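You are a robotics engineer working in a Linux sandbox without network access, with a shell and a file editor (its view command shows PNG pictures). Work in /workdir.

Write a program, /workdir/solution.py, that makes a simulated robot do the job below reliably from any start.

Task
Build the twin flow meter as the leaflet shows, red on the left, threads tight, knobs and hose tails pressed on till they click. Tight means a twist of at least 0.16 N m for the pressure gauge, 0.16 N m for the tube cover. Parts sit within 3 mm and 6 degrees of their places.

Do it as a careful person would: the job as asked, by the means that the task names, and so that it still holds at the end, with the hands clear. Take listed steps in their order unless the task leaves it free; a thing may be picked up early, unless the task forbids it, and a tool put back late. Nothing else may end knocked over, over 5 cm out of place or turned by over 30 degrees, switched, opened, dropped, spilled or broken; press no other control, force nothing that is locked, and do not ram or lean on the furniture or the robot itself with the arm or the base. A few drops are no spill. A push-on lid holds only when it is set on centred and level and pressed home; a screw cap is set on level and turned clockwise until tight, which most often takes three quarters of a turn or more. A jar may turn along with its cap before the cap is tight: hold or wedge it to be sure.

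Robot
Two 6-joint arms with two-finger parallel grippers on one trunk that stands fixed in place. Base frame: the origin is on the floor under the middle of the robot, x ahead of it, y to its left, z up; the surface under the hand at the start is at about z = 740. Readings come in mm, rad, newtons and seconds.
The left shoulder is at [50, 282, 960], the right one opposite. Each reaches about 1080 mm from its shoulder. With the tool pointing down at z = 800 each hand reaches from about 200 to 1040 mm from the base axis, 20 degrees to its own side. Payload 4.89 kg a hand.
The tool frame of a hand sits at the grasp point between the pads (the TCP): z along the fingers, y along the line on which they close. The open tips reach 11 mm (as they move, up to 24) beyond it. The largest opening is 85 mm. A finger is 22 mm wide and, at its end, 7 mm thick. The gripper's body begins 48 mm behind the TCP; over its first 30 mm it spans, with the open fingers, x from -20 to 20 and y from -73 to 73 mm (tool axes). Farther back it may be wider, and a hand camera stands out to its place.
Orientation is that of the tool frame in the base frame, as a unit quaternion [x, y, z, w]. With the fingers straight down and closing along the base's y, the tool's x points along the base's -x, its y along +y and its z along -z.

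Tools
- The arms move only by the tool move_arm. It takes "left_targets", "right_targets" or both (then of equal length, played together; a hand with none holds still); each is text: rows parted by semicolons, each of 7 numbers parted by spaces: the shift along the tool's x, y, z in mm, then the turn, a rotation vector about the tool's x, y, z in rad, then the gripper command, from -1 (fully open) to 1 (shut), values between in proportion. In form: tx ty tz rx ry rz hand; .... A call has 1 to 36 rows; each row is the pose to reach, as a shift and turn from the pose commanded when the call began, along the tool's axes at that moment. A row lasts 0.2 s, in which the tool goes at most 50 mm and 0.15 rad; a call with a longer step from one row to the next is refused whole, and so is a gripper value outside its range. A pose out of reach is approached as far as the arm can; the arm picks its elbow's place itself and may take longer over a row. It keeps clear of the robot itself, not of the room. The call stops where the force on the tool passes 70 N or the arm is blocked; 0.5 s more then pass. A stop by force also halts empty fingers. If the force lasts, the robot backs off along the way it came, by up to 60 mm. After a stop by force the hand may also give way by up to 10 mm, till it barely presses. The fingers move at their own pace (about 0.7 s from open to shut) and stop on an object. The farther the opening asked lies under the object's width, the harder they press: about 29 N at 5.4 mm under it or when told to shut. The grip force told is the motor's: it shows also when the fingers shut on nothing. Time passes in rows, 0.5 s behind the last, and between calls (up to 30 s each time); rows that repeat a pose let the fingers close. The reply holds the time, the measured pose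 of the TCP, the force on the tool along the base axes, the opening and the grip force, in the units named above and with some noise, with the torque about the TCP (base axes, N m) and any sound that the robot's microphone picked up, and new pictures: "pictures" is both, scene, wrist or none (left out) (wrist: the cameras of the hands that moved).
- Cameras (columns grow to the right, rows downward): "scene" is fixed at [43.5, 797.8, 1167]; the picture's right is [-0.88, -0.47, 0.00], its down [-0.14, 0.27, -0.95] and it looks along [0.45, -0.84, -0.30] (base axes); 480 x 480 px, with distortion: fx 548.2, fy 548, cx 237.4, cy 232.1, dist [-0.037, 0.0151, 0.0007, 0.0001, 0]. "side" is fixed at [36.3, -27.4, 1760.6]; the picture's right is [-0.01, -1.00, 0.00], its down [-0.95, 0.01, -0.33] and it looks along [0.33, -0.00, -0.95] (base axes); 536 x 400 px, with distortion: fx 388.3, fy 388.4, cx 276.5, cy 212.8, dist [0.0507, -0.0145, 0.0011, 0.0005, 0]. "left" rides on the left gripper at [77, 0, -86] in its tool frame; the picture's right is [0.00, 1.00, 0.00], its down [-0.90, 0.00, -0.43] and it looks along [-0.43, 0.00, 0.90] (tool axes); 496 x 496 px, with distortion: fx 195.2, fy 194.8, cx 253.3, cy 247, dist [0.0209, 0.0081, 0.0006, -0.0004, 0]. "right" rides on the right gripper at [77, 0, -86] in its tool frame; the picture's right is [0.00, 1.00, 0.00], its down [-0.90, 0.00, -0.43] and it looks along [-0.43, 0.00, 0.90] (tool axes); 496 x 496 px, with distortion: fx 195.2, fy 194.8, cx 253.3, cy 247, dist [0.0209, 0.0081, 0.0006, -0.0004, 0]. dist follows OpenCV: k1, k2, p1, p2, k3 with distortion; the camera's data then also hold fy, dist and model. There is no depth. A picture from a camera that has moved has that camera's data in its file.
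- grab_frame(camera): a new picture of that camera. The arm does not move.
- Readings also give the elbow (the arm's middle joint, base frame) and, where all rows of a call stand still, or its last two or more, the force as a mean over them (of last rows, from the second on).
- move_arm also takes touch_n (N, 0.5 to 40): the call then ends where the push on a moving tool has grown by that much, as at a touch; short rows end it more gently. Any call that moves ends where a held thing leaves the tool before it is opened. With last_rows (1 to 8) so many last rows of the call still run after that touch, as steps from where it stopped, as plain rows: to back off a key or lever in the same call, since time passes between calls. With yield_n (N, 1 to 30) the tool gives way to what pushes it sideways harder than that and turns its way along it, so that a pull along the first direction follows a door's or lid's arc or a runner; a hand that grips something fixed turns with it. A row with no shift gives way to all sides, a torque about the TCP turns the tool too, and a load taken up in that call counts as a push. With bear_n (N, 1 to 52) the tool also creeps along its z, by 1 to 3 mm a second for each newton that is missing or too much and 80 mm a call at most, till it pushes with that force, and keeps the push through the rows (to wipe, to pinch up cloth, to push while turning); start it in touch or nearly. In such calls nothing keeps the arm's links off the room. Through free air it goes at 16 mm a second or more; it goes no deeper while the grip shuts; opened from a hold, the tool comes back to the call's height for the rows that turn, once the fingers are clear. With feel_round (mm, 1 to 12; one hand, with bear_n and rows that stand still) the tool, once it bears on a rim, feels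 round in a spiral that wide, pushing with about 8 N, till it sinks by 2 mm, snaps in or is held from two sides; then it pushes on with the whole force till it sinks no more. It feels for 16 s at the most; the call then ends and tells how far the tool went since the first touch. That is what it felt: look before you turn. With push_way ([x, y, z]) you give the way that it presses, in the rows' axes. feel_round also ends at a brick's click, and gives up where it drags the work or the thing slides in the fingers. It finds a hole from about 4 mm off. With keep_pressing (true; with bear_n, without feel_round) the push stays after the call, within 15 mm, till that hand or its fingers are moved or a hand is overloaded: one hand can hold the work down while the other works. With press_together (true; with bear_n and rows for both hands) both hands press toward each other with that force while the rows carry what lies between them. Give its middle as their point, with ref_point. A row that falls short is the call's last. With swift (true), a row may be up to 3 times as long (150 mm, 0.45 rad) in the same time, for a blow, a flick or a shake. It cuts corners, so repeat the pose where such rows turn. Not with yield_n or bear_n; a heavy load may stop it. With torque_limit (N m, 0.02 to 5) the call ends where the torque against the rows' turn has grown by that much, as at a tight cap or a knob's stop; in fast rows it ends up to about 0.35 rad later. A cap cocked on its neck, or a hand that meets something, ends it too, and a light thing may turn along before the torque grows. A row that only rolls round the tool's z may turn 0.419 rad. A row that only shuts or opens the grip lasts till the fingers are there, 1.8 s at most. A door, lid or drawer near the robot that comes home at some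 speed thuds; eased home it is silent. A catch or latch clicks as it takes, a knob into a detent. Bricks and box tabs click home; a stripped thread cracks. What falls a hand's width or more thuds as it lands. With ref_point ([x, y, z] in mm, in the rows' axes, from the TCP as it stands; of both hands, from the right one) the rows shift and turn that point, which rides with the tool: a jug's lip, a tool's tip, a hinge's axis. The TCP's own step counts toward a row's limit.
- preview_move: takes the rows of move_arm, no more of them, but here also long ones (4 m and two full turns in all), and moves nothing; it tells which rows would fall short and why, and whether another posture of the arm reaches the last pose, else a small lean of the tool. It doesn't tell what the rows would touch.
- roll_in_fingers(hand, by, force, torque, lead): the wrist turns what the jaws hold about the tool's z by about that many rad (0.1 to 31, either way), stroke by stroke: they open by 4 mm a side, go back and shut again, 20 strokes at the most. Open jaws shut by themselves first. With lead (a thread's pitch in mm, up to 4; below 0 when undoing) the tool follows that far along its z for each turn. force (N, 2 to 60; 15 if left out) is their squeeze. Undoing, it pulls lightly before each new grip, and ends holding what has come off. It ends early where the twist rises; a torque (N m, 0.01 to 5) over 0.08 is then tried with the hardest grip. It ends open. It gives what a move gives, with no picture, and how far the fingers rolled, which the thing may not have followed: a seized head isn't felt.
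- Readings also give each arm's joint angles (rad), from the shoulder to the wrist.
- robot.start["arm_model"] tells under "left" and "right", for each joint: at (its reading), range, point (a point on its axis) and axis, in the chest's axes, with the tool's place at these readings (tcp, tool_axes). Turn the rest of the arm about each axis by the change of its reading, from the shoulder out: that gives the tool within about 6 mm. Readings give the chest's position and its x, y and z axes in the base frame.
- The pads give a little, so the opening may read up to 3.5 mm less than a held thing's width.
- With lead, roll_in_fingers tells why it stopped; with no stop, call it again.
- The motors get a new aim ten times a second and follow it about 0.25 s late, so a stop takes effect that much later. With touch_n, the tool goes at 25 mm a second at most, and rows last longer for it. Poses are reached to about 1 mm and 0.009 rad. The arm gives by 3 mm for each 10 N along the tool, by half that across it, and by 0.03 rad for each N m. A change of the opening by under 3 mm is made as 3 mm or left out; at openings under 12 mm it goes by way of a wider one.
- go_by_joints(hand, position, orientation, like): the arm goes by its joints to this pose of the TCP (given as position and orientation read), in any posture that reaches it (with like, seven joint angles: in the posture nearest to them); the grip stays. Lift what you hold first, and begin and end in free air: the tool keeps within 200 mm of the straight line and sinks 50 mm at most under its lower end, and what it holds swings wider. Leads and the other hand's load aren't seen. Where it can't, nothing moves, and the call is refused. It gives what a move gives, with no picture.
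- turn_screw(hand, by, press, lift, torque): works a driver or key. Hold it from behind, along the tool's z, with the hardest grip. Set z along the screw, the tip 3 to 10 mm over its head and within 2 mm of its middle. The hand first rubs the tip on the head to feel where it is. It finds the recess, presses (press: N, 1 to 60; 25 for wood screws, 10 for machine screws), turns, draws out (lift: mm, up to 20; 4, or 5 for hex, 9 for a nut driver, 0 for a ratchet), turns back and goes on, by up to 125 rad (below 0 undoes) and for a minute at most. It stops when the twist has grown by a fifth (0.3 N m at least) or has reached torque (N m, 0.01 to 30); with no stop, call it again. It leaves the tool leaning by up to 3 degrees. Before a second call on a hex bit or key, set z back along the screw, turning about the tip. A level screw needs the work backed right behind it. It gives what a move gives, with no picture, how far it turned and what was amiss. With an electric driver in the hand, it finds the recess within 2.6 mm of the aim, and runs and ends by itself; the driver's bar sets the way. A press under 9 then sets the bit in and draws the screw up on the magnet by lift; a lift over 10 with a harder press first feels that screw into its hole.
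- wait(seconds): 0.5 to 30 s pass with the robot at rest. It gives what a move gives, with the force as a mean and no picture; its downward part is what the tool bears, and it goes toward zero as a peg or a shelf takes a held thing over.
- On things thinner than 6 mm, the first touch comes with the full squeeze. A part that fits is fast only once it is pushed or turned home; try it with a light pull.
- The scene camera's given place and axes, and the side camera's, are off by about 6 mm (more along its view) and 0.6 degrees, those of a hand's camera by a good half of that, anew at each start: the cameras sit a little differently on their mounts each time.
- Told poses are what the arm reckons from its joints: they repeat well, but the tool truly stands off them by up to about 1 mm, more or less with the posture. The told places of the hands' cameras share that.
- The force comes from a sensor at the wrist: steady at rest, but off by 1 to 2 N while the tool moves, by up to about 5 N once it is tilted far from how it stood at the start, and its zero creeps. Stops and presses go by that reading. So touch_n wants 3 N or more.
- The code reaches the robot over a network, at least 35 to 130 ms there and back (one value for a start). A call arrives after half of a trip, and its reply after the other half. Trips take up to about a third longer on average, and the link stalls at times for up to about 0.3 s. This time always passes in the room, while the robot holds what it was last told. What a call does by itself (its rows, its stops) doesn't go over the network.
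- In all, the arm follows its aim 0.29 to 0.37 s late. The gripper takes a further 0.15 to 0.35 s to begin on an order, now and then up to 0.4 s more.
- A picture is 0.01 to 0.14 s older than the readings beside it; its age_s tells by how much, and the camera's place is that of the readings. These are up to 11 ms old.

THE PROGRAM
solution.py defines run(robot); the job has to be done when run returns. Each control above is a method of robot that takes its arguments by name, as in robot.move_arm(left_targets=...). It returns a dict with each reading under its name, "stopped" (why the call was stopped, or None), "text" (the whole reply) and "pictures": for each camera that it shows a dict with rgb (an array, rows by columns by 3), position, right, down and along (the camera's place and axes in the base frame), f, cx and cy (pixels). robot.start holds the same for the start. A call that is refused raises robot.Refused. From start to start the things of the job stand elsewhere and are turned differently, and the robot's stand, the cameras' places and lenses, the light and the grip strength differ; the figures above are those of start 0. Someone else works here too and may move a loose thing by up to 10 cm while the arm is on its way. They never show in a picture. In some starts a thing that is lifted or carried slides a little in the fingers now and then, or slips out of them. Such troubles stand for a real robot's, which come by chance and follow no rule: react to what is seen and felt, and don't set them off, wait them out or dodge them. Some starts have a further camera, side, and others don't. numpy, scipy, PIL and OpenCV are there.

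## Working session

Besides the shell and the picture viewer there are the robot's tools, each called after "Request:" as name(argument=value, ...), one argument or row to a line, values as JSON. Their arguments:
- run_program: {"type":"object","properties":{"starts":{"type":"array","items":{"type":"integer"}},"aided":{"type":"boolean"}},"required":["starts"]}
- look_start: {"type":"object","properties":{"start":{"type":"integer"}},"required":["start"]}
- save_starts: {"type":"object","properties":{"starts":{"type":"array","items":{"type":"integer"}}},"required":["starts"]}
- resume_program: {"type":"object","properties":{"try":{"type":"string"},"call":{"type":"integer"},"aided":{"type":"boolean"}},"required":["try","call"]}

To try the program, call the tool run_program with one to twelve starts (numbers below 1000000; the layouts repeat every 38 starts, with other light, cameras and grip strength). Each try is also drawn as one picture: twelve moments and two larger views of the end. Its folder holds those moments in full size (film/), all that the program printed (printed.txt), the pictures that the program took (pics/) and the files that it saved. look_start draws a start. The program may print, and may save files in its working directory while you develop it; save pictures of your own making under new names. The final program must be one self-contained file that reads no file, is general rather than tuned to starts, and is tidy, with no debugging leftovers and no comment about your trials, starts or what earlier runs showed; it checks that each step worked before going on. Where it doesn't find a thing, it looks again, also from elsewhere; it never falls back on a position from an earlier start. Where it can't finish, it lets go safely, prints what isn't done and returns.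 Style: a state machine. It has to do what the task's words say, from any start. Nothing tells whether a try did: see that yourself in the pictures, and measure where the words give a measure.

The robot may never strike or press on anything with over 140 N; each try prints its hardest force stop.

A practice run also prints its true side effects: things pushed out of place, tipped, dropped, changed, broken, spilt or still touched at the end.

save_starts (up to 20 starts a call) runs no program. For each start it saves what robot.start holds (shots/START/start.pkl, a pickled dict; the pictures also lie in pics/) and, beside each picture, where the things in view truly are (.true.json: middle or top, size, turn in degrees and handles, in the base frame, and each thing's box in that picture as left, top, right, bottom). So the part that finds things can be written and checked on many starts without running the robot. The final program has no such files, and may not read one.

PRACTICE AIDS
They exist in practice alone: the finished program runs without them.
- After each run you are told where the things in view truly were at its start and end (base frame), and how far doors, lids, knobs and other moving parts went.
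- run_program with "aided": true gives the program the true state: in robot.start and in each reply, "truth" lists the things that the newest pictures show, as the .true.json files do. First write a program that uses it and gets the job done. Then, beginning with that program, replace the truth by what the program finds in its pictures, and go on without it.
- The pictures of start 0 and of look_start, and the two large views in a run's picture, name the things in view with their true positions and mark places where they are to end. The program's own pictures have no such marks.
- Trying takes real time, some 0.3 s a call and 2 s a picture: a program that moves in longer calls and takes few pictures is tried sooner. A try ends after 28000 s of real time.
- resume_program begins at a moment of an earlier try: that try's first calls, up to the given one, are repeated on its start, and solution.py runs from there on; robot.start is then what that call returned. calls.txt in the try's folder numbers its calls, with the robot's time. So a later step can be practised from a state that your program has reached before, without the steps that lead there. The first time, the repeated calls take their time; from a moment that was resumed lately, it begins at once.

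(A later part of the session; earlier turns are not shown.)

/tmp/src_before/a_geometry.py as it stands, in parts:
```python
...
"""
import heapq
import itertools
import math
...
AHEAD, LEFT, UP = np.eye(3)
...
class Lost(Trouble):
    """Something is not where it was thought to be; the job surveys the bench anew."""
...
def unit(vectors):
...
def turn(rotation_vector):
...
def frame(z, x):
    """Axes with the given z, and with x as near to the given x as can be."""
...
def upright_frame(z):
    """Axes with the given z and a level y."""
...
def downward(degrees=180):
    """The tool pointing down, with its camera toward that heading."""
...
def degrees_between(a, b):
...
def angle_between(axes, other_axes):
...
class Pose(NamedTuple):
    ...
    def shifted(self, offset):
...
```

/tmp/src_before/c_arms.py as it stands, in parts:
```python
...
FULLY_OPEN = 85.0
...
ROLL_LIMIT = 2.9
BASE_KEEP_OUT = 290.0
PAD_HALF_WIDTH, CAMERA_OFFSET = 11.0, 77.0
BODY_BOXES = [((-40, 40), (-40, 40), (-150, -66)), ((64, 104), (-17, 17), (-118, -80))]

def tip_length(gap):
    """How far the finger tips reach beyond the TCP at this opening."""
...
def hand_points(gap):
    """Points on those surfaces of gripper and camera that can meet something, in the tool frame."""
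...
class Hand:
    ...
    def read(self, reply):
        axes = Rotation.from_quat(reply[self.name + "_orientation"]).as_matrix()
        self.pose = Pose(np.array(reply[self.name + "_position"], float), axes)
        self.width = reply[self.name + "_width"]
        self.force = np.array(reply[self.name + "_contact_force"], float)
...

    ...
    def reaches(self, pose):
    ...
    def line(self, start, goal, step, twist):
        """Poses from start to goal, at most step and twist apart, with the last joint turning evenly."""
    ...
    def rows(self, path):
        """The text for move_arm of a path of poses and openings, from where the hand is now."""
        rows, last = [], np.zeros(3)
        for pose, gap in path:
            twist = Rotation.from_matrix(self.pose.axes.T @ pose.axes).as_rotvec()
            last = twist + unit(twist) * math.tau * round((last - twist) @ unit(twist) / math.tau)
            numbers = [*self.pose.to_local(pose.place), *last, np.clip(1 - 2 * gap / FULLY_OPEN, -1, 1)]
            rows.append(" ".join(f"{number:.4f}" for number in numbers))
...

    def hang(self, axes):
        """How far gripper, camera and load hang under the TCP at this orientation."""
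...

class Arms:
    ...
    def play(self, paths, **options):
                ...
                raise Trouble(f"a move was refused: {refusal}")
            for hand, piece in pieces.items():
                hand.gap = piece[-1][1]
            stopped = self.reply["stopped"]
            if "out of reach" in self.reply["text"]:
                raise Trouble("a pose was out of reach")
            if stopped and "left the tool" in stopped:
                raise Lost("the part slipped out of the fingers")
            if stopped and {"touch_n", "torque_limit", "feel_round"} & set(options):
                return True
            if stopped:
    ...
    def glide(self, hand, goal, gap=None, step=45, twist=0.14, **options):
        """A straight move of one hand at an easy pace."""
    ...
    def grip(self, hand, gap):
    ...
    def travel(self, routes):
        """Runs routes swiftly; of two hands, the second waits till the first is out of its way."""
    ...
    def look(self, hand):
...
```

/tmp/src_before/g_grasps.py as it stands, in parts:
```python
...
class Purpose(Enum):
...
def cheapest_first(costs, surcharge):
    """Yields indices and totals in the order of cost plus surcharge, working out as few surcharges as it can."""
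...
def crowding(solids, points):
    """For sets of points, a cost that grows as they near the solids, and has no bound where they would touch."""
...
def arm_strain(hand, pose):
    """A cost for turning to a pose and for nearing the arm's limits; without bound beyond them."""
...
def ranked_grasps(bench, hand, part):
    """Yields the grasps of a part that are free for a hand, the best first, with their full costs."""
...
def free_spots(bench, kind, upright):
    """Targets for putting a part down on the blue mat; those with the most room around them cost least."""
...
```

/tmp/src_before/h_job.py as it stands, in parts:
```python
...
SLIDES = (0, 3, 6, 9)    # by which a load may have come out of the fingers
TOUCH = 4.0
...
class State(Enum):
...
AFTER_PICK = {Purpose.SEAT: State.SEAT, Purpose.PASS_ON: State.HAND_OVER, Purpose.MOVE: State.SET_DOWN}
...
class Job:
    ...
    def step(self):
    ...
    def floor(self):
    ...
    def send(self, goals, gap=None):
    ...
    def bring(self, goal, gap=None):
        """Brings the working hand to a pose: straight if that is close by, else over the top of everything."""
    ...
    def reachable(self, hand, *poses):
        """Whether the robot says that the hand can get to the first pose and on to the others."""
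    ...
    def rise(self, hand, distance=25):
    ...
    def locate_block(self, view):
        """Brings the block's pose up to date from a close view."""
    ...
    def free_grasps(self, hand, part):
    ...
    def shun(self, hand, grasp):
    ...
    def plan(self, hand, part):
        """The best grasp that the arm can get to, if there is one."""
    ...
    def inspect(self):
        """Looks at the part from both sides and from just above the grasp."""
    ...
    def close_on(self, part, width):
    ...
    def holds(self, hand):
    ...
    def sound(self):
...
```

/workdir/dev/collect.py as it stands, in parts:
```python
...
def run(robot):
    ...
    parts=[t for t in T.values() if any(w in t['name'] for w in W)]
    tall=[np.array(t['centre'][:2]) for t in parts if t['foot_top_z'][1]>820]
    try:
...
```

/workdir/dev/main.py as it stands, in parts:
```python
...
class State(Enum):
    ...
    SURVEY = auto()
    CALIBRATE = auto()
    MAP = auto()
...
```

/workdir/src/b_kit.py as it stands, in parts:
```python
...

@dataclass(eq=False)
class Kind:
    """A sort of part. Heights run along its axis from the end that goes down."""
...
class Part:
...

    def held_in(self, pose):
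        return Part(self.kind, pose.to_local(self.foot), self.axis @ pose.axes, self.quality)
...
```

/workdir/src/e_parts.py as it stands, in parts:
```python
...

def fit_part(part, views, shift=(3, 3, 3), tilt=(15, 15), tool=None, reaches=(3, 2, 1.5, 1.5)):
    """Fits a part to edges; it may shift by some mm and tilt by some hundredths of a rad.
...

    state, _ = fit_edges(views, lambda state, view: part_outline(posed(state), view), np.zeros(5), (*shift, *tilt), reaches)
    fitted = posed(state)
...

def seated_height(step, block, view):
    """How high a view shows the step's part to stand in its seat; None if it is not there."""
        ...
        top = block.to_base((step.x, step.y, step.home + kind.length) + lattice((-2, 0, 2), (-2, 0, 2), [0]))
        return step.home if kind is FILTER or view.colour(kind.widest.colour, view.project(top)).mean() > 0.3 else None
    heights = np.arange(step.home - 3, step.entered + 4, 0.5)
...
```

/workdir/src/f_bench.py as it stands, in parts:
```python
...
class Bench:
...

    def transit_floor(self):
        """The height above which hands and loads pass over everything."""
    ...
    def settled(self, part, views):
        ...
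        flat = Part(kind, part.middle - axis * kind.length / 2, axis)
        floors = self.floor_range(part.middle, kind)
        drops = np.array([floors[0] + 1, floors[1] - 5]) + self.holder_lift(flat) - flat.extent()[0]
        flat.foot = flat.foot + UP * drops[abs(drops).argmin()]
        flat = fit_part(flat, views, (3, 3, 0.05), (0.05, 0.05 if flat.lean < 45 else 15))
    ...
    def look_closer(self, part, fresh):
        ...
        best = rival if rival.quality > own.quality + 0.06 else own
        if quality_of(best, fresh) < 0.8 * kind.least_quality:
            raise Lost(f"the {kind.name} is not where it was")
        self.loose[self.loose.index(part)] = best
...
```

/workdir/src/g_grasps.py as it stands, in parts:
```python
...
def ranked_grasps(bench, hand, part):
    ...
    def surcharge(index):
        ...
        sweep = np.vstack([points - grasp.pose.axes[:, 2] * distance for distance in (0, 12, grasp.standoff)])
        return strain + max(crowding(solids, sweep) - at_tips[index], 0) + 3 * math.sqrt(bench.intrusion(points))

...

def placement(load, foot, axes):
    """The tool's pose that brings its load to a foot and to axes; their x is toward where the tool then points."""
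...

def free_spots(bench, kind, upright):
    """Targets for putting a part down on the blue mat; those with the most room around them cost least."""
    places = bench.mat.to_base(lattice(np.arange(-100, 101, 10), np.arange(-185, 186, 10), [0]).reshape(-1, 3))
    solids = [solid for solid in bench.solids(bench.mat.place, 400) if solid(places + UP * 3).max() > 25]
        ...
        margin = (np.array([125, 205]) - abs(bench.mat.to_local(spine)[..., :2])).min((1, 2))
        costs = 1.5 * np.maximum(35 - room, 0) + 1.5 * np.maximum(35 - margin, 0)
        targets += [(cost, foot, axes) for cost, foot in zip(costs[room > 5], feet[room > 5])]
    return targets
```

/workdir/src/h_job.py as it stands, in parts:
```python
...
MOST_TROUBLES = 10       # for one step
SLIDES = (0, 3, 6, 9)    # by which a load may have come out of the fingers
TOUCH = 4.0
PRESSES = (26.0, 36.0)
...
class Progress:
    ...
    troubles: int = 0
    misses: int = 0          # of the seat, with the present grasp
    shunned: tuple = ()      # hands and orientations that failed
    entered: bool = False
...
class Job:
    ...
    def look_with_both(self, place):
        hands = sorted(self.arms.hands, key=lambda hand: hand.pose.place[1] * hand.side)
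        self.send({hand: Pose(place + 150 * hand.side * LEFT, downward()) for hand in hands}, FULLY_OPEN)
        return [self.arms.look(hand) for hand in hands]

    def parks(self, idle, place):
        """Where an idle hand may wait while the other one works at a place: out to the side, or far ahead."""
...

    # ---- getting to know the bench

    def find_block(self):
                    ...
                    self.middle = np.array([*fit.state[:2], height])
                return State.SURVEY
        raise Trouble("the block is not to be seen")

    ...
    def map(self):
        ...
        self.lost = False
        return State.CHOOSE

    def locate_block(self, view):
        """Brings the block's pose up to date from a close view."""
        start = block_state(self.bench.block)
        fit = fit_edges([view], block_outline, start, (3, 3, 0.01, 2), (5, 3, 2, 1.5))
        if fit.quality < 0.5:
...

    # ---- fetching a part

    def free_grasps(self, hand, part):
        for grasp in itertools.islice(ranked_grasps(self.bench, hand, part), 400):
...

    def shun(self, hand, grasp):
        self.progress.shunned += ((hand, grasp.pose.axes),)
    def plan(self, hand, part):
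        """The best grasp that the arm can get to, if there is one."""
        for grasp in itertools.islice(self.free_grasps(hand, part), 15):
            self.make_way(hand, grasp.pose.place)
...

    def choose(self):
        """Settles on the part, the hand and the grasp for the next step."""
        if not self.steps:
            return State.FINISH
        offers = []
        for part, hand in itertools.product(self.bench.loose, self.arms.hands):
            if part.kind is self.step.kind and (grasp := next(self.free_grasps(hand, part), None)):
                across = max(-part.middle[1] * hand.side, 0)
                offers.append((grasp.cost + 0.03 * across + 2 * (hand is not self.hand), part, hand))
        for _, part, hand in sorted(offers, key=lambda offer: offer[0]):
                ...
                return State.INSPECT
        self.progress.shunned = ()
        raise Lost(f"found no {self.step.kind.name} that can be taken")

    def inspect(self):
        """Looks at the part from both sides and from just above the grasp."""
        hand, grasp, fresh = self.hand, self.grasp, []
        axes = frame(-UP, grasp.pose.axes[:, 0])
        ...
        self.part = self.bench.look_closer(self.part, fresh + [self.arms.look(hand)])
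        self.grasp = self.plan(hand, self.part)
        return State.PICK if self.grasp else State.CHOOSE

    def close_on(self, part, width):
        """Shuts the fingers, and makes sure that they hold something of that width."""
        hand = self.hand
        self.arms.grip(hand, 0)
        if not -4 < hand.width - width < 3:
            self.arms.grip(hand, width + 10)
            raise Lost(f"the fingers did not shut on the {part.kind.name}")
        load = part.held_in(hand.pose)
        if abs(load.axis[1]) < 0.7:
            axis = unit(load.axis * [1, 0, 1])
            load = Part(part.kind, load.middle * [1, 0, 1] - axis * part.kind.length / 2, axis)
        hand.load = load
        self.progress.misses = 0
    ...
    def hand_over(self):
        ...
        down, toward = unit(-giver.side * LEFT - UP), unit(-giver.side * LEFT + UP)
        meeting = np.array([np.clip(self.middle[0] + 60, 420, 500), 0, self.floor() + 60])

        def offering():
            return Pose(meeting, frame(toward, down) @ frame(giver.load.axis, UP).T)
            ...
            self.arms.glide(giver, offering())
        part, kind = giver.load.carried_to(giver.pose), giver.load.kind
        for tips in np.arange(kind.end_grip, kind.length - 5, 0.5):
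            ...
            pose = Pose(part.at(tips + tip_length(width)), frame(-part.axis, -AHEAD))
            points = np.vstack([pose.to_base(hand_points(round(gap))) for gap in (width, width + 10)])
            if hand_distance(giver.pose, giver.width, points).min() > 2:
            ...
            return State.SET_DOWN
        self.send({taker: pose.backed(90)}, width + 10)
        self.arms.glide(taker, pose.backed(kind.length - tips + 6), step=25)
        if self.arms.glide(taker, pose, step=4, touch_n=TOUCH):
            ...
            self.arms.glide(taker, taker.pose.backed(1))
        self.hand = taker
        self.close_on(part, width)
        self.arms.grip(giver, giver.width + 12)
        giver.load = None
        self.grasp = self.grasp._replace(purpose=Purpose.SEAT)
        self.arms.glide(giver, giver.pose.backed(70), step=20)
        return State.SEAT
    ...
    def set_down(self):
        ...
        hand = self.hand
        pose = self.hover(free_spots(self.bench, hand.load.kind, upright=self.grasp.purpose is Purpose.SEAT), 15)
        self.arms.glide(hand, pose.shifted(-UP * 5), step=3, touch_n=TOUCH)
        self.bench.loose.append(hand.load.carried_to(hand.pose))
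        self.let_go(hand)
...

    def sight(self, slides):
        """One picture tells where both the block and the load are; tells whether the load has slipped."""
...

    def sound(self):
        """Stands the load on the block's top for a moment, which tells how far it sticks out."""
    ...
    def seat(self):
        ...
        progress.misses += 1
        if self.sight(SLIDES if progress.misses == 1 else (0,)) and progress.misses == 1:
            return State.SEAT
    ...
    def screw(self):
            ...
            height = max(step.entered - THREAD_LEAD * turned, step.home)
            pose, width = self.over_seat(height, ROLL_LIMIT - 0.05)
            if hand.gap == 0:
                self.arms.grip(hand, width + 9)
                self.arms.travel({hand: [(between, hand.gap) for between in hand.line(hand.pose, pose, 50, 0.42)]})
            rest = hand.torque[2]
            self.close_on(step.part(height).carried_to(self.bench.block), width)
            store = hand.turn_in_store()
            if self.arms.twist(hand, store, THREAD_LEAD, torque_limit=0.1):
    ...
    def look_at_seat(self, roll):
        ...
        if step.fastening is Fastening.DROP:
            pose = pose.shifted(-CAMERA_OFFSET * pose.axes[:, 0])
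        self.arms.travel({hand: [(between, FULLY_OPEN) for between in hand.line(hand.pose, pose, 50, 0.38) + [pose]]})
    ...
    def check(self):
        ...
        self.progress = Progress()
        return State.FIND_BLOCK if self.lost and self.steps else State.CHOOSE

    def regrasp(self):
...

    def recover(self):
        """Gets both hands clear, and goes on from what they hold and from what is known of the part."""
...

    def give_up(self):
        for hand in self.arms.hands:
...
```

View /tmp/s.png

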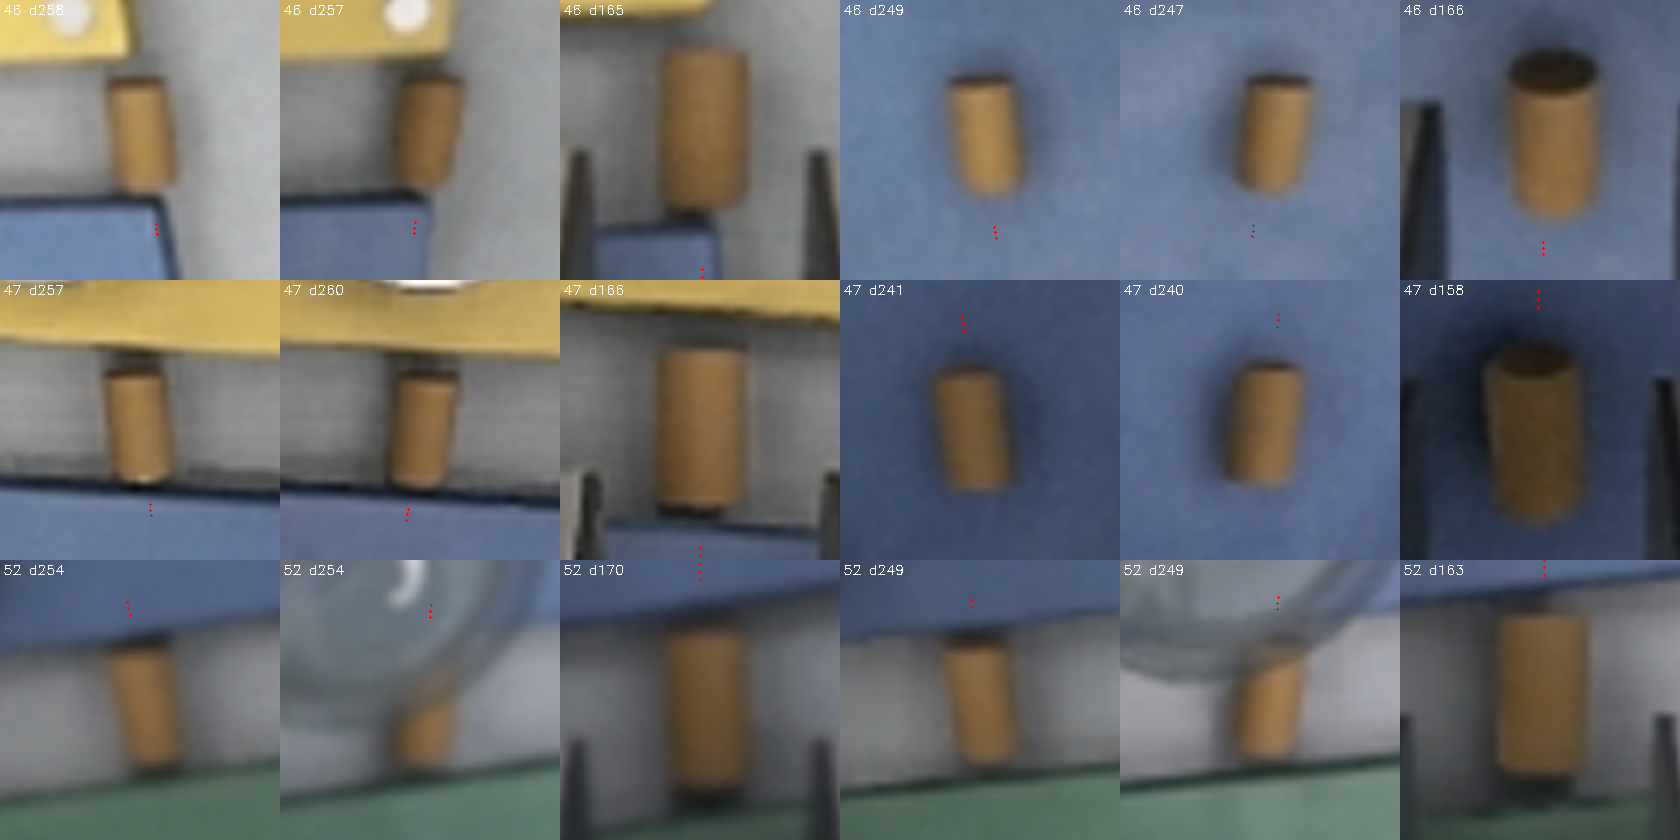

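```bash
cd /workdir && export OMP_NUM_THREADS=1 OPENBLAS_NUM_THREADS=1; cat > dev/t_sense.py <<'E'
import sys; sys.path.insert(0,'/workdir/dev')
from snap import *
def resid(p,v):
    p=fit_part(p,[v],(3,3,1),(1,10))
    o=part_outline(p,v); px,ac,w=find_edges(v,o,2); m=np.sum((v.project(o.points)-px)*ac,1)*norm(v.place-p.middle)/195
    return p,m,w
def stat(p,v):
    out=[]
    for q in (p,p.flipped()):
        q,m,w=resid(q,v); k=FILTER.template[3]!=0
        out.append(np.sum((w*np.minimum(m**2,1))[k])/np.sum(w[k]))
    return out[1]-out[0]
if __name__=='__main__':
  for run in sys.argv[1:]:
    T=load(run); out=[]
    for i in shots(T,0,9999):
        s=T[i][2]['snap']
        if s['state']=='INSPECT' and s['step']==4:
            h,v,s,tr=at(T,i); p=P(s['part']); t=true_of(p,tr)
            if not t: continue
            ax=heading(t['yaw']-90) if t['tilt']>45 else UP; q=Part(FILTER,np.array(t['centre'])-9*ax,ax)
            out.append('%s%.0f:%+.2f'%('L' if t['tilt']>45 else 'u',norm(v.place-q.middle),stat(q,v)))
    print(run,*out)
E
python3 dev/t_sense.py 013_start{43,46,47,49,52,75}
```

```text
013_start43 u240:+0.01 u239:+0.03 u156:+0.03
013_start46 L258:-0.00 L257:-0.00 L165:+0.02 L249:-0.12 L247:+0.47 L166:+0.01
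013_start47 L257:+0.14 L260:+0.07 L166:+0.07 L241:-0.04 L240:-0.10 L158:-0.01
013_start49 u240:+0.02 u241:+0.01 u159:+0.03
013_start52 L254:-0.07 L254:-0.10 L170:+0.07 L249:-0.04 L249:-0.03 L163:-0.04 L253:+0.16 L254:+0.14 L157:-0.02 L248:+0.31 L249:+0.18 L152:-0.27
013_start75 u246:-0.00 u247:+0.02 u165:+0.02
```

```bash
cd /workdir && export OMP_NUM_THREADS=1 OPENBLAS_NUM_THREADS=1; cat > dev/surveys.py <<'E'
"""first survey of a taped run -> views, bench, all true things"""
import sys,os,glob; sys.path.insert(0,'/workdir/dev')
from snap import *
def survey(run):
    T=load(run); S=shots(T,0,99999); k=next(i for i in S if T[i][2]['snap']['block'] is not None and T[i][2]['snap']['state']!='CALIBRATE')
    s=T[k][2]['snap']; hands={}; V=[]; things={}
    for i in S:
        if i>=k: break
        hn=T[i][1]['camera']; h,v,_,tr=at(T,i,s['hands'][hn][0]); v.hand=hands.setdefault(hn,h); V.append(v)
        for t in tr: things[t['name'],tuple(t['centre'])]=t
    return V,bench_of(s),list(things.values())
def picture(b,things,text):
    im=cv2.applyColorMap(np.uint8(np.clip(b.clutter*2.4,0,255)),cv2.COLORMAP_INFERNO); im=cv2.resize(im,None,fx=2,fy=2,interpolation=cv2.INTER_NEAREST)
    im=np.pad(im,((24,4),(0,0),(0,0)))
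    for t in things:
        if 'leaflet' in t['name'] or 'switch' in t['name'] or 'block' in t['name']: continue
        c=(b.mat.to_local(np.array(t['centre']))-b.mat.to_local(b.cells[0,0]))/1.5+1; own=t['name'] in TN
        cv2.circle(im,(int(c[1]),int(c[0])+24),int(max(t['size'][:2])/3),(255,120,0) if own else (0,255,0),1)
        if not own: cv2.putText(im,'%d'%(t['foot_top_z'][1]-750),(int(c[1])-8,int(c[0])+24-int(max(t['size'][:2])/3)-2),0,.33,(255,255,255),1)
    cv2.putText(im,text,(300,12),0,.45,(255,255,255),1); return im
if __name__=='__main__':
    ims=[]
    for run in sys.argv[1:]:
        V,b,things=survey(run); b.map_clutter(V); ims.append(picture(b,things,run))
    save(ims,2)
E
python3 dev/surveys.py 013_start{43,46,47,49,52,55,67,75} 012_start{1,7}
```

```text
(no output)
```

View /tmp/s.png

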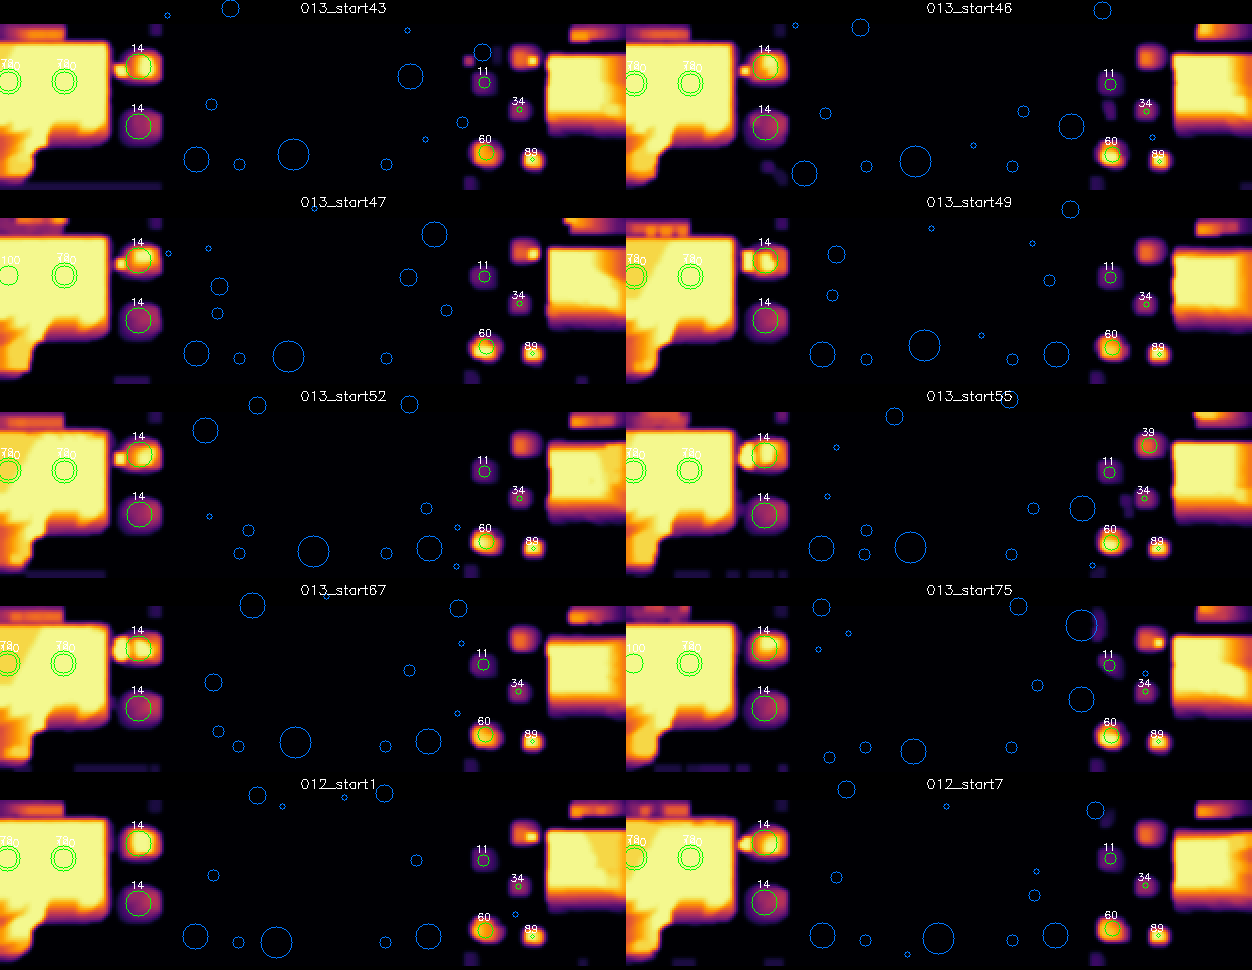

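```bash
cd /workdir && export OMP_NUM_THREADS=1 OPENBLAS_NUM_THREADS=1; cat > /tmp/a.py <<'E'
import sys; sys.path.insert(0,'/workdir/dev')
from surveys import *
oth={}
for run in ('013_start43','013_start49','013_start52','013_start55','013_start67','013_start75','012_start1'):
    V,b,things=survey(run)
    for p in b.loose:
        t=true_of(p,things)
        if t and t['tilt']>8: print(run[-2:],p.kind.name,t['tilt'],round(p.lean),'yaw',t['yaw'],'head-yaw',round((math.degrees(math.atan2(p.axis[1],p.axis[0]))-t['yaw']+180)%360-180),r1(p.middle-t['centre'],0))
    for t in things:
        if t['name'] not in TN and 'block' not in t['name']: oth[t['name']+str(round(b.mat.to_local(np.array(t['centre']))[1]/40))]=(r1(b.mat.to_local(np.array(t['centre'])),0),t['size'],t['foot_top_z'])
    if run=='013_start52': b.map_clutter(V); pickle.dump(b.clutter,open('/tmp/clutter.pkl','wb'))
for k,v in oth.items(): print(k,v)
E
python3 /tmp/a.py
```

```text
43 tube cover 91 90 yaw 161.0 head-yaw 1 [1.0, -1.0, 0.0]
43 red knob 90 90 yaw -88.0 head-yaw -90 [1.0, 1.0, 0.0]
43 hose tail 100 99 yaw -90.0 head-yaw -18 [1.0, 0.0, 1.0]
43 hose tail 90 90 yaw -52.0 head-yaw -1 [-0.0, 1.0, 1.0]Traceback (most recent call last):
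  File "/tmp/a.py", line 10, in <module>
    if t['name'] not in TN and 'block' not in t['name']: oth[t['name']+str(round(b.mat.to_local(np.array(t['centre']))[1]/40))]=(r1(b.mat.to_local(np.array(t['centre'])),0),t['size'],t['foot_top_z'])
                                                                                                                                                                             ~^^^^^^^^
KeyError: 'size'
```

```bash
cd /workdir && export OMP_NUM_THREADS=1 OPENBLAS_NUM_THREADS=1; cat > /tmp/a.py <<'E'
import sys; sys.path.insert(0,'/workdir/dev')
from snap import *
ims=[];im2=[]
for run in ('013_start43','013_start46','013_start47','013_start49','013_start75','013_start52','013_start55','013_start67'):
    T=load(run); got=0
    for i in shots(T,0,9999):
        s=T[i][2]['snap']
        if s['state']=='MAP' or (s['state']=='CHECK' and s['step']==4):
            h,v,s,tr=at(T,i); b=block_pose(fit_edges([v],block_outline,s['block'],(3,3,.01,2),(5,3,2,1.5)).state)
            c=b.to_base((20,0,18)); px=v.project(c+lattice((-2,0,2),(-2,0,2),[0])); rim=v.project(b.to_base([np.array([20,0,30])+8.6*heading(d) for d in range(0,360,30)]))
            a=np.median(sample(v.image,px).reshape(-1,3),0); r=np.median(sample(v.image,rim),0)
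            hsv=cv2.cvtColor(np.float32([[a,r]])/255,cv2.COLOR_RGB2HSV)[0]
            print(run[-2:],s['state'],r1(a,0),r1(r,0),r1(hsv[0],2),r1(hsv[1],2),'ratio %.2f'%(a.max()/r.max()))
            (ims if s['state']=='MAP' else im2).append(overlay(v,[],c,half=20,scale=5,text=run[-2:]+s['state']))
save(ims+im2,8)
E
python3 /tmp/a.py
```

```text
43 MAP [75.0, 70.0, 67.0] [238.0, 194.0, 94.0] [22.5, 0.11, 0.29] [41.67, 0.61, 0.93] ratio 0.32
43 CHECK [100.0, 74.0, 45.0] [252.0, 216.0, 109.0] [31.64, 0.55, 0.39] [44.84, 0.57, 0.99] ratio 0.40
46 MAP [65.0, 63.0, 58.0] [216.0, 174.0, 81.0] [42.86, 0.11, 0.25] [41.18, 0.63, 0.85] ratio 0.30
46 CHECK [84.0, 61.0, 37.0] [234.0, 188.0, 90.0] [30.64, 0.56, 0.33] [40.83, 0.62, 0.92] ratio 0.36
47 MAP [63.0, 60.0, 56.0] [226.0, 186.0, 91.0] [34.29, 0.11, 0.25] [42.22, 0.6, 0.89] ratio 0.28
47 CHECK [97.0, 72.0, 46.0] [250.0, 207.0, 104.0] [30.59, 0.53, 0.38] [42.18, 0.58, 0.98] ratio 0.39
49 MAP [67.0, 62.0, 59.0] [216.0, 172.0, 84.0] [22.5, 0.12, 0.26] [40.3, 0.61, 0.85] ratio 0.31
49 CHECK [73.0, 53.0, 32.0] [196.0, 154.0, 70.0] [30.73, 0.56, 0.29] [40.0, 0.64, 0.77] ratio 0.37
75 MAP [71.0, 66.0, 62.0] [230.0, 186.0, 92.0] [26.67, 0.13, 0.28] [41.16, 0.6, 0.9] ratio 0.31
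75 CHECK [89.0, 65.0, 39.0] [233.0, 189.0, 92.0] [31.2, 0.56, 0.35] [41.34, 0.61, 0.91] ratio 0.38
52 MAP [73.0, 68.0, 64.0] [237.0, 189.0, 92.0] [26.67, 0.12, 0.29] [40.21, 0.61, 0.93] ratio 0.31
55 MAP [61.0, 57.0, 53.0] [204.0, 161.0, 74.0] [30.0, 0.13, 0.24] [40.15, 0.64, 0.8] ratio 0.30
67 MAP [62.0, 58.0, 53.0] [202.0, 158.0, 73.0] [33.33, 0.15, 0.24] [39.77, 0.64, 0.79] ratio 0.31
```

View /tmp/s.png

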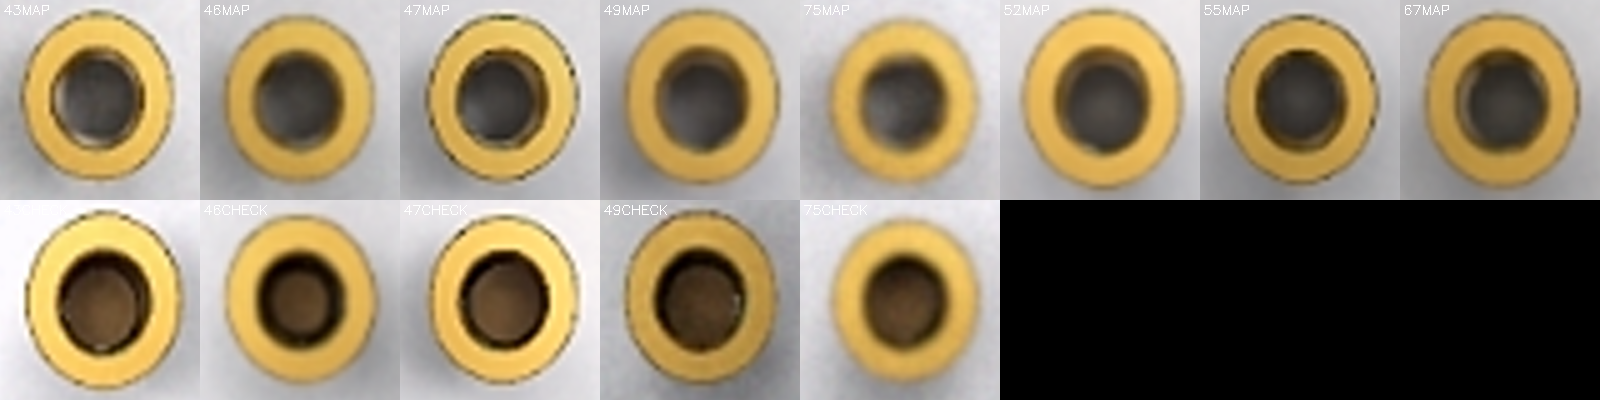

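```bash
cd /workdir && export OMP_NUM_THREADS=1 OPENBLAS_NUM_THREADS=1; cat > /tmp/e.py <<'E'
import sys; sys.path.insert(0,'/workdir/dev')
from ed import *
E_='e_parts.py'; F='f_bench.py'; G='g_grasps.py'; H='h_job.py'; C='c_arms.py'; A='a_geometry.py'
sub(E_,"if kind is FILTER or view.colour","if view.colour")
sub(A,"import heapq\n","import copy\nimport heapq\n")
# fit_part without the in-tool case
between(E_,"def fit_part(","    state, _ = fit_edges",'''def fit_part(part, views, shift=(3, 3, 3), tilt=(15, 15), reaches=(3, 2, 1.5, 1.5)):
    """Fits a part to edges; it may shift by some mm, and tilt upward and sideways by some hundredths of a rad."""
    ways = upright_frame(part.axis)[:, :2]

    def posed(state):
        axis = unit(part.axis + ways @ state[3:] / 100)
        return Part(part.kind, part.middle + state[:3] - axis * part.kind.length / 2, axis)

''')
# commanded pose
sub(C,'''        self.pose = Pose(np.array(reply[self.name + "_position"], float), axes)
''','''        self.pose = self.commanded = Pose(np.array(reply[self.name + "_position"], float), axes)
''')
sub(C,'''        """The text for move_arm of a path of poses and openings, from where the hand is now."""''','''        """The text for move_arm of a path of poses and openings."""''')
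sub(C,"Rotation.from_matrix(self.pose.axes.T @ pose.axes)","Rotation.from_matrix(self.commanded.axes.T @ pose.axes)")
sub(C,"*self.pose.to_local(pose.place), *last","*self.commanded.to_local(pose.place), *last")
sub(C,'''            for hand, piece in pieces.items():
                hand.gap = piece[-1][1]
            stopped = self.reply["stopped"]
''','''            stopped = self.reply["stopped"]
            for hand, piece in pieces.items():
                goal, hand.gap = piece[-1]
                held_back = norm(hand.force) > 6 and 1.2 < norm(goal.place - hand.pose.place) < 12
                if held_back and not stopped and "bear_n" not in options:
                    hand.commanded = goal
''')
# settled
sub(F,'''        floors = self.floor_range(part.middle, kind)
        drops = np.array([floors[0] + 1, floors[1] - 5]) + self.holder_lift(flat) - flat.extent()[0]
''','''        floors = self.support(flat.points() * 0.7 + flat.middle * 0.3)
        drops = np.array([floors.min(), floors.max()]) + self.holder_lift(flat) - flat.extent()[0]
''')
sub(F,'''        if quality_of(best, fresh) < 0.8 * kind.least_quality:
''','''        if min(quality_of(best, fresh) / 0.8, quality_of(best, fresh[-1:]) / 0.5) < kind.least_quality:
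''')
sub(F,'''    def transit_floor(self):''','''    def without(self, part):
        bench = copy.copy(self)
        bench.loose = [other for other in self.loose if other is not part]
        return bench

    def transit_floor(self):''')
# planning
sub(G,"+ 3 * math.sqrt(bench.intrusion(points))","+ 5 * math.sqrt(bench.intrusion(points))")
sub(G,'''def free_spots(bench, kind, upright):
    """Targets for putting a part down on the blue mat; those with the most room around them cost least."""
''','''def free_spots(bench, kind, upright, origin):
    """Targets for putting a part down on the blue mat; those with room around them, away from its origin, cost least."""
''')
sub(G,'''        costs = 1.5 * np.maximum(35 - room, 0) + 1.5 * np.maximum(35 - margin, 0)
''','''        costs = (1.5 * np.maximum(35 - room, 0) + 1.5 * np.maximum(35 - margin, 0)
                 + 0.2 * np.maximum(130 - norm(places - origin), 0))
''')
sub(G,'''def placement(load''','''def peering_poses(bench, hand, point):
    """Yields free poses that bring the camera close over a point, the closest first."""
    solids, points, poses = bench.solids(point), hand_points(0), []
    for degrees, tilt in itertools.product(range(0, 360, 20), (0.3, 0)):
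        axes = downward(degrees) @ turn(-LEFT * tilt)
        place = point - axes @ CAMERA_PLACE
        poses += [Pose(np.array([*place[:2], point[2] + height + tip_length(0)]), axes) for height in (12, 30, 50)]

    def surcharge(index):
        surface = poses[index].to_base(points)
        return arm_strain(hand, poses[index]) + 4 * crowding(solids, surface - 5 * UP) + 50 * bench.intrusion(surface)

    heights = [pose.to_base(CAMERA_PLACE)[2] - point[2] for pose in poses]
    for index, cost in cheapest_first(heights, surcharge):
        if cost < 200:
            yield poses[index]


def placement(load''')
sub(C,"PAD_HALF_WIDTH, CAMERA_OFFSET = 11.0, 77.0\n","PAD_HALF_WIDTH = 11.0\nCAMERA_PLACE = np.array([77.0, 0, -86])\n")
sub(H,"pose.shifted(-CAMERA_OFFSET * pose.axes[:, 0])","pose.shifted(-CAMERA_PLACE[0] * pose.axes[:, 0])")
# job
sub(H,"SLIDES = (0, 3, 6, 9)    # by which a load may have come out of the fingers\n","EASY_GRASP = 70.0        # cost above which it may pay to clear the way first\n")
sub(H,'''        self.send({hand: Pose(place + 150 * hand.side * LEFT, downward()) for hand in hands}, FULLY_OPEN)
''','''        self.send({hand: Pose(place + 150 * hand.side * LEFT, downward()) for hand in hands},
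                  None if self.carrier() else FULLY_OPEN)
''')
sub(H,'''    def parks(self''','''    def carrier(self):
        return next((hand for hand in self.arms.hands if hand.load), None)

    def parks(self''')
sub(H,'''    # ---- getting to know''','''    def withdraw(self, hand):
        """Takes a hand slowly out from between things: an empty one backward first, and then straight up."""
        backed = hand.pose.backed(40)
        if not hand.load and hand.reaches(backed.shifted(UP * 60)) and backed.place[2] < self.floor() + 200:
            self.arms.glide(hand, backed, step=12)
        if (lift := self.floor() + hand.hang(hand.pose.axes) - hand.pose.place[2]) > 0:
            self.rise(hand, lift)

    # ---- getting to know''')
sub(H,'''                return State.SURVEY
        raise''','''                return self.carry_on() if self.carrier() else State.SURVEY
        raise''')
between(H,"        start = block_state(self.bench.block)\n","    # ---- fetching",'''        start, height = block_state(self.bench.block), self.bench.block.place[2]
        fit = fit_edges([view], block_outline, start, (3, 3, 0.01, 2), (5, 3, 2, 1.5))
        if fit.quality < 0.7:
            starts = start + lattice((-8, 0, 8), (-8, 0, 8), [0]).reshape(-1, 3) @ np.eye(3, 4)
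            starts = [*starts, [*search_block(view, height).state[:2], height, start[3]]]
            wide = max((fit_edges([view], block_outline, start, (8, 8, 0.01, 8), (10, 7, 5, 3, 2, 1.5)) for start in starts),
                       key=lambda fit: fit.quality)
            fit = wide if wide.quality > fit.quality + 0.1 else fit
        if fit.quality < 0.5:
            raise Lost("the block is not where it was")
        self.bench.block = block_pose(fit.state)

''')
between(H,"    def free_grasps(","    def shun(",'''    def free_grasps(self, bench, hand, part):
        for grasp in itertools.islice(ranked_grasps(bench, hand, part), 400):
            if not any(hand is other and angle_between(grasp.pose.axes, axes) < 0.2
                       for other, axes in self.progress.shunned):
                yield grasp

''')
sub(H,"itertools.islice(self.free_grasps(hand, part), 15)","itertools.islice(self.free_grasps(self.bench, hand, part), 15)")
between(H,"    def choose(self):","    def inspect(self):",'''    def offers(self, bench, parts):
        """What it costs each hand to take each of these parts, the cheapest first."""
        offers = []
        for part, hand in itertools.product(parts, self.arms.hands):
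            if grasp := next(self.free_grasps(bench, hand, part), None):
                across = max(-part.middle[1] * hand.side, 0)
                offers.append(Offer(grasp.cost + 0.03 * across + 2 * (hand is not self.hand), part, hand))
        return sorted(offers, key=lambda offer: offer.cost)

    def obstacles(self, parts, cost):
        """Offers for the loose part whose removal would ease the taking of these parts most, if that pays."""
        best, least = [], cost - 15
        for other in self.bench.loose:
            if near := [part for part in parts if other not in parts and other.distance(part.middle) < 100]:
                eased, offers = self.offers(self.bench.without(other), near), self.offers(self.bench, [other])
                if eased and offers and (total := eased[0].cost + 0.3 * offers[0].cost) < least:
                    best, least = offers, total
        return best

    def choose(self):
        """Settles on the part, the hand and the grasp for the next step, or on a part to be cleared away first."""
        if not self.steps:
            return State.FINISH
        if self.lost:
            return State.FIND_BLOCK
        parts = [part for part in self.bench.loose if part.kind is self.step.kind]
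        offers = self.offers(self.bench, parts)
        cost = offers[0].cost if offers else math.inf
        if cost > EASY_GRASP and self.progress.cleared < 3:
            offers = self.obstacles(parts, cost) + offers
        for _, part, hand in offers:
            if grasp := self.plan(hand, part):
                self.part, self.hand, self.grasp = part, hand, grasp
                return State.INSPECT
        self.progress.shunned = ()
        raise Lost(f"found no {self.step.kind.name} that can be taken")

''')
sub(H,'''@dataclass
class Progress:''','''class Offer(NamedTuple):
    cost: float
    part: Part
    hand: Hand


@dataclass
class Progress:''')
sub(H,'''    misses: int = 0          # of the seat, with the present grasp
''','''    cleared: int = 0         # parts that were taken out of the way
    misses: int = 0          # of the seat, with the present grasp
''')
sub(H,'''        self.grasp = self.plan(hand, self.part)
        return State.PICK if self.grasp else State.CHOOSE
''','''        self.grasp = self.plan(hand, self.part)
        if self.grasp and self.grasp.purpose is Purpose.PASS_ON and self.part.kind is FILTER:
            self.peer()
            self.grasp = self.plan(hand, self.part)
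        return State.PICK if self.grasp else State.CHOOSE

    def peer(self):
        """Takes a very close look at a lying filter, whose foot is told from its top only by a chamfer."""
        for pose in itertools.islice(peering_poses(self.bench, self.hand, self.part.middle), 10):
            if self.reachable(self.hand, pose):
                self.bring(pose, 0)
                if chamfer_sign(self.part, self.arms.look(self.hand)) < 0:
                    self.part.turn_round()
                return
''')
sub('b_kit.py','''    def held_in(self''','''    def turn_round(self):
        self.foot, self.axis = self.at(self.kind.length), -self.axis

    def held_in(self''')
sub(E_,'''def seated_height''','''def chamfer_sign(part, view):
    return 1


def seated_height''')
sub(H,'''        self.progress.shunned = ()
        return AFTER_PICK[grasp.purpose]
''','''        self.progress.shunned = ()
        if self.part.kind is not self.step.kind:
            self.progress.cleared += 1
            return State.SET_DOWN
        return AFTER_PICK[grasp.purpose]
''')
between(H,"        def offering():","        part, kind = giver.load",'''        self.send({giver: Pose(meeting, frame(toward, down) @ frame(giver.load.axis, UP).T)})
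        if not self.holds(giver):
            raise Lost(f"the {giver.load.kind.name} slipped away")
''')
sub(H,"self.floor() + 60])\n\n        self.send({giver","self.floor() + 60])\n        self.send({giver")
sub(H,"for gap in (width, width + 10)])","for gap in (width, width + 14)])")
sub(H,'''        self.send({taker: pose.backed(90)}, width + 10)
''','''        self.hand = taker
        self.send({taker: pose.backed(90)}, width + 14)
''')
sub(H,'''        self.hand = taker
        self.close_on(part, width)
''','''        self.close_on(part, width)
''')
sub(H,'''        self.grasp = self.grasp._replace(purpose=Purpose.SEAT)
''','')
sub(H,'''        pose = self.hover(free_spots(self.bench, hand.load.kind, upright=self.grasp.purpose is Purpose.SEAT), 15)
        self.arms.glide(hand, pose.shifted(-UP * 5), step=3, touch_n=TOUCH)
''','''        pose = self.hover(free_spots(self.bench, hand.load.kind, hand.holds_top(), self.part.middle), 15)
        self.arms.glide(hand, pose.shifted(-UP * 5), step=3, touch_n=TOUCH)
        hand.load.foot = hand.load.foot + (pose.place - hand.pose.place) @ np.outer(UP, UP) @ hand.pose.axes
''')
sub(C,'''    def hang(self''','''    def holds_top(self):
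        """Whether the load is held from its top, so that it can be stood up."""
        return self.load.axis[2] < -0.7

    def hang(self''')
between(H,"    def sight(self, slides):","    def sound(self):","")
between(H,"        if self.sight(SLIDES","        aim = ",'''        self.locate_block(self.arms.look(hand))
        progress.clicks = self.arms.clicks
        if step.approach > step.rim + 20:
            self.move_foot((step.x, step.y, step.approach - 5))
            self.move_foot((step.x, step.y, step.rim + 10), step=5, touch_n=TOUCH)
            self.locate_block(self.arms.look(hand))
''')
sub(H,'''            pose, width = self.over_seat(height, ROLL_LIMIT - 0.05)
            if hand.gap == 0:
                self.arms.grip(hand, width + 9)
                self.arms.travel({hand: [(between, hand.gap) for between in hand.line(hand.pose, pose, 50, 0.42)]})
''','''            if hand.gap == 0:
                self.arms.grip(hand, hand.width + 10)
                self.locate_block(self.arms.look(hand))
            pose, width = self.over_seat(height, ROLL_LIMIT - 0.05)
            self.arms.travel({hand: [(between, hand.gap) for between in hand.line(hand.pose, pose, 50, 0.42)]})
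''')
sub(H,"        return State.FIND_BLOCK if self.lost and self.steps else State.CHOOSE\n","        return State.CHOOSE\n")
between(H,"    def recover(self):","    def give_up(",'''    def carry_on(self):
        """What is to be done with the part that a hand still holds."""
        self.hand = self.carrier()
        load = self.hand.load
        fits = load.kind is self.step.kind and degrees_between(load.axis, -UP) < load.kind.most_lean + 1
        return State.SEAT if fits and self.progress.misses < 5 else State.SET_DOWN

    def recover(self):
        """Gets the working hand clear, and goes on from what the hands hold and from what is known of the part."""
        for hand in self.arms.hands:
            if hand.gap == 0 and (self.progress.entered or not self.holds(hand)):
                self.arms.grip(hand, hand.width + 12)
                hand.load = None
        if self.hand:
            self.withdraw(self.hand)
        if self.lost:
            return State.FIND_BLOCK
        return self.carry_on() if self.carrier() else State.CHOOSE

''')
sub(H,'''        if not self.steps:
            return State.FINISH
        if self.lost:
            return State.FIND_BLOCK
''','''        if not self.steps:
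            return State.FINISH
        if self.lost:
            return State.FIND_BLOCK
        if self.progress.entered:
            return State.CHECK
''')
E
python3 /tmp/e.py && bash dev/build.sh && sed -n '/def check/,/def regrasp/p' src/h_job.py
```

```text
    def check(self):
        """Looks whether the part is in its seat, from a second side if need be, and whether it is home."""
        step, progress = self.step, self.progress
        first = np.clip(self.hand.roll(self.hand.pose), -2, 2)
        for roll in (first, first - math.copysign(1.8, first)):
            view = self.look_at_seat(roll)
            if (height := seated_height(step, self.bench.block, view)) is not None:
                break
        else:
            progress.entered = progress.fastened = False
            raise Lost(f"the {step} is not in its seat")
        if step.fastening is Fastening.PRESS and height < (step.home + step.entered) / 2:
            progress.fastened = True
        if not progress.fastened:
            progress.troubles += 1
            return State.REGRASP if progress.troubles <= MOST_TROUBLES else State.GIVE_UP
        self.bench.mounted.append(step.part(step.home))
        self.steps.pop(0)
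        self.progress = Progress()
        return State.CHOOSE

    def regrasp(self):
```

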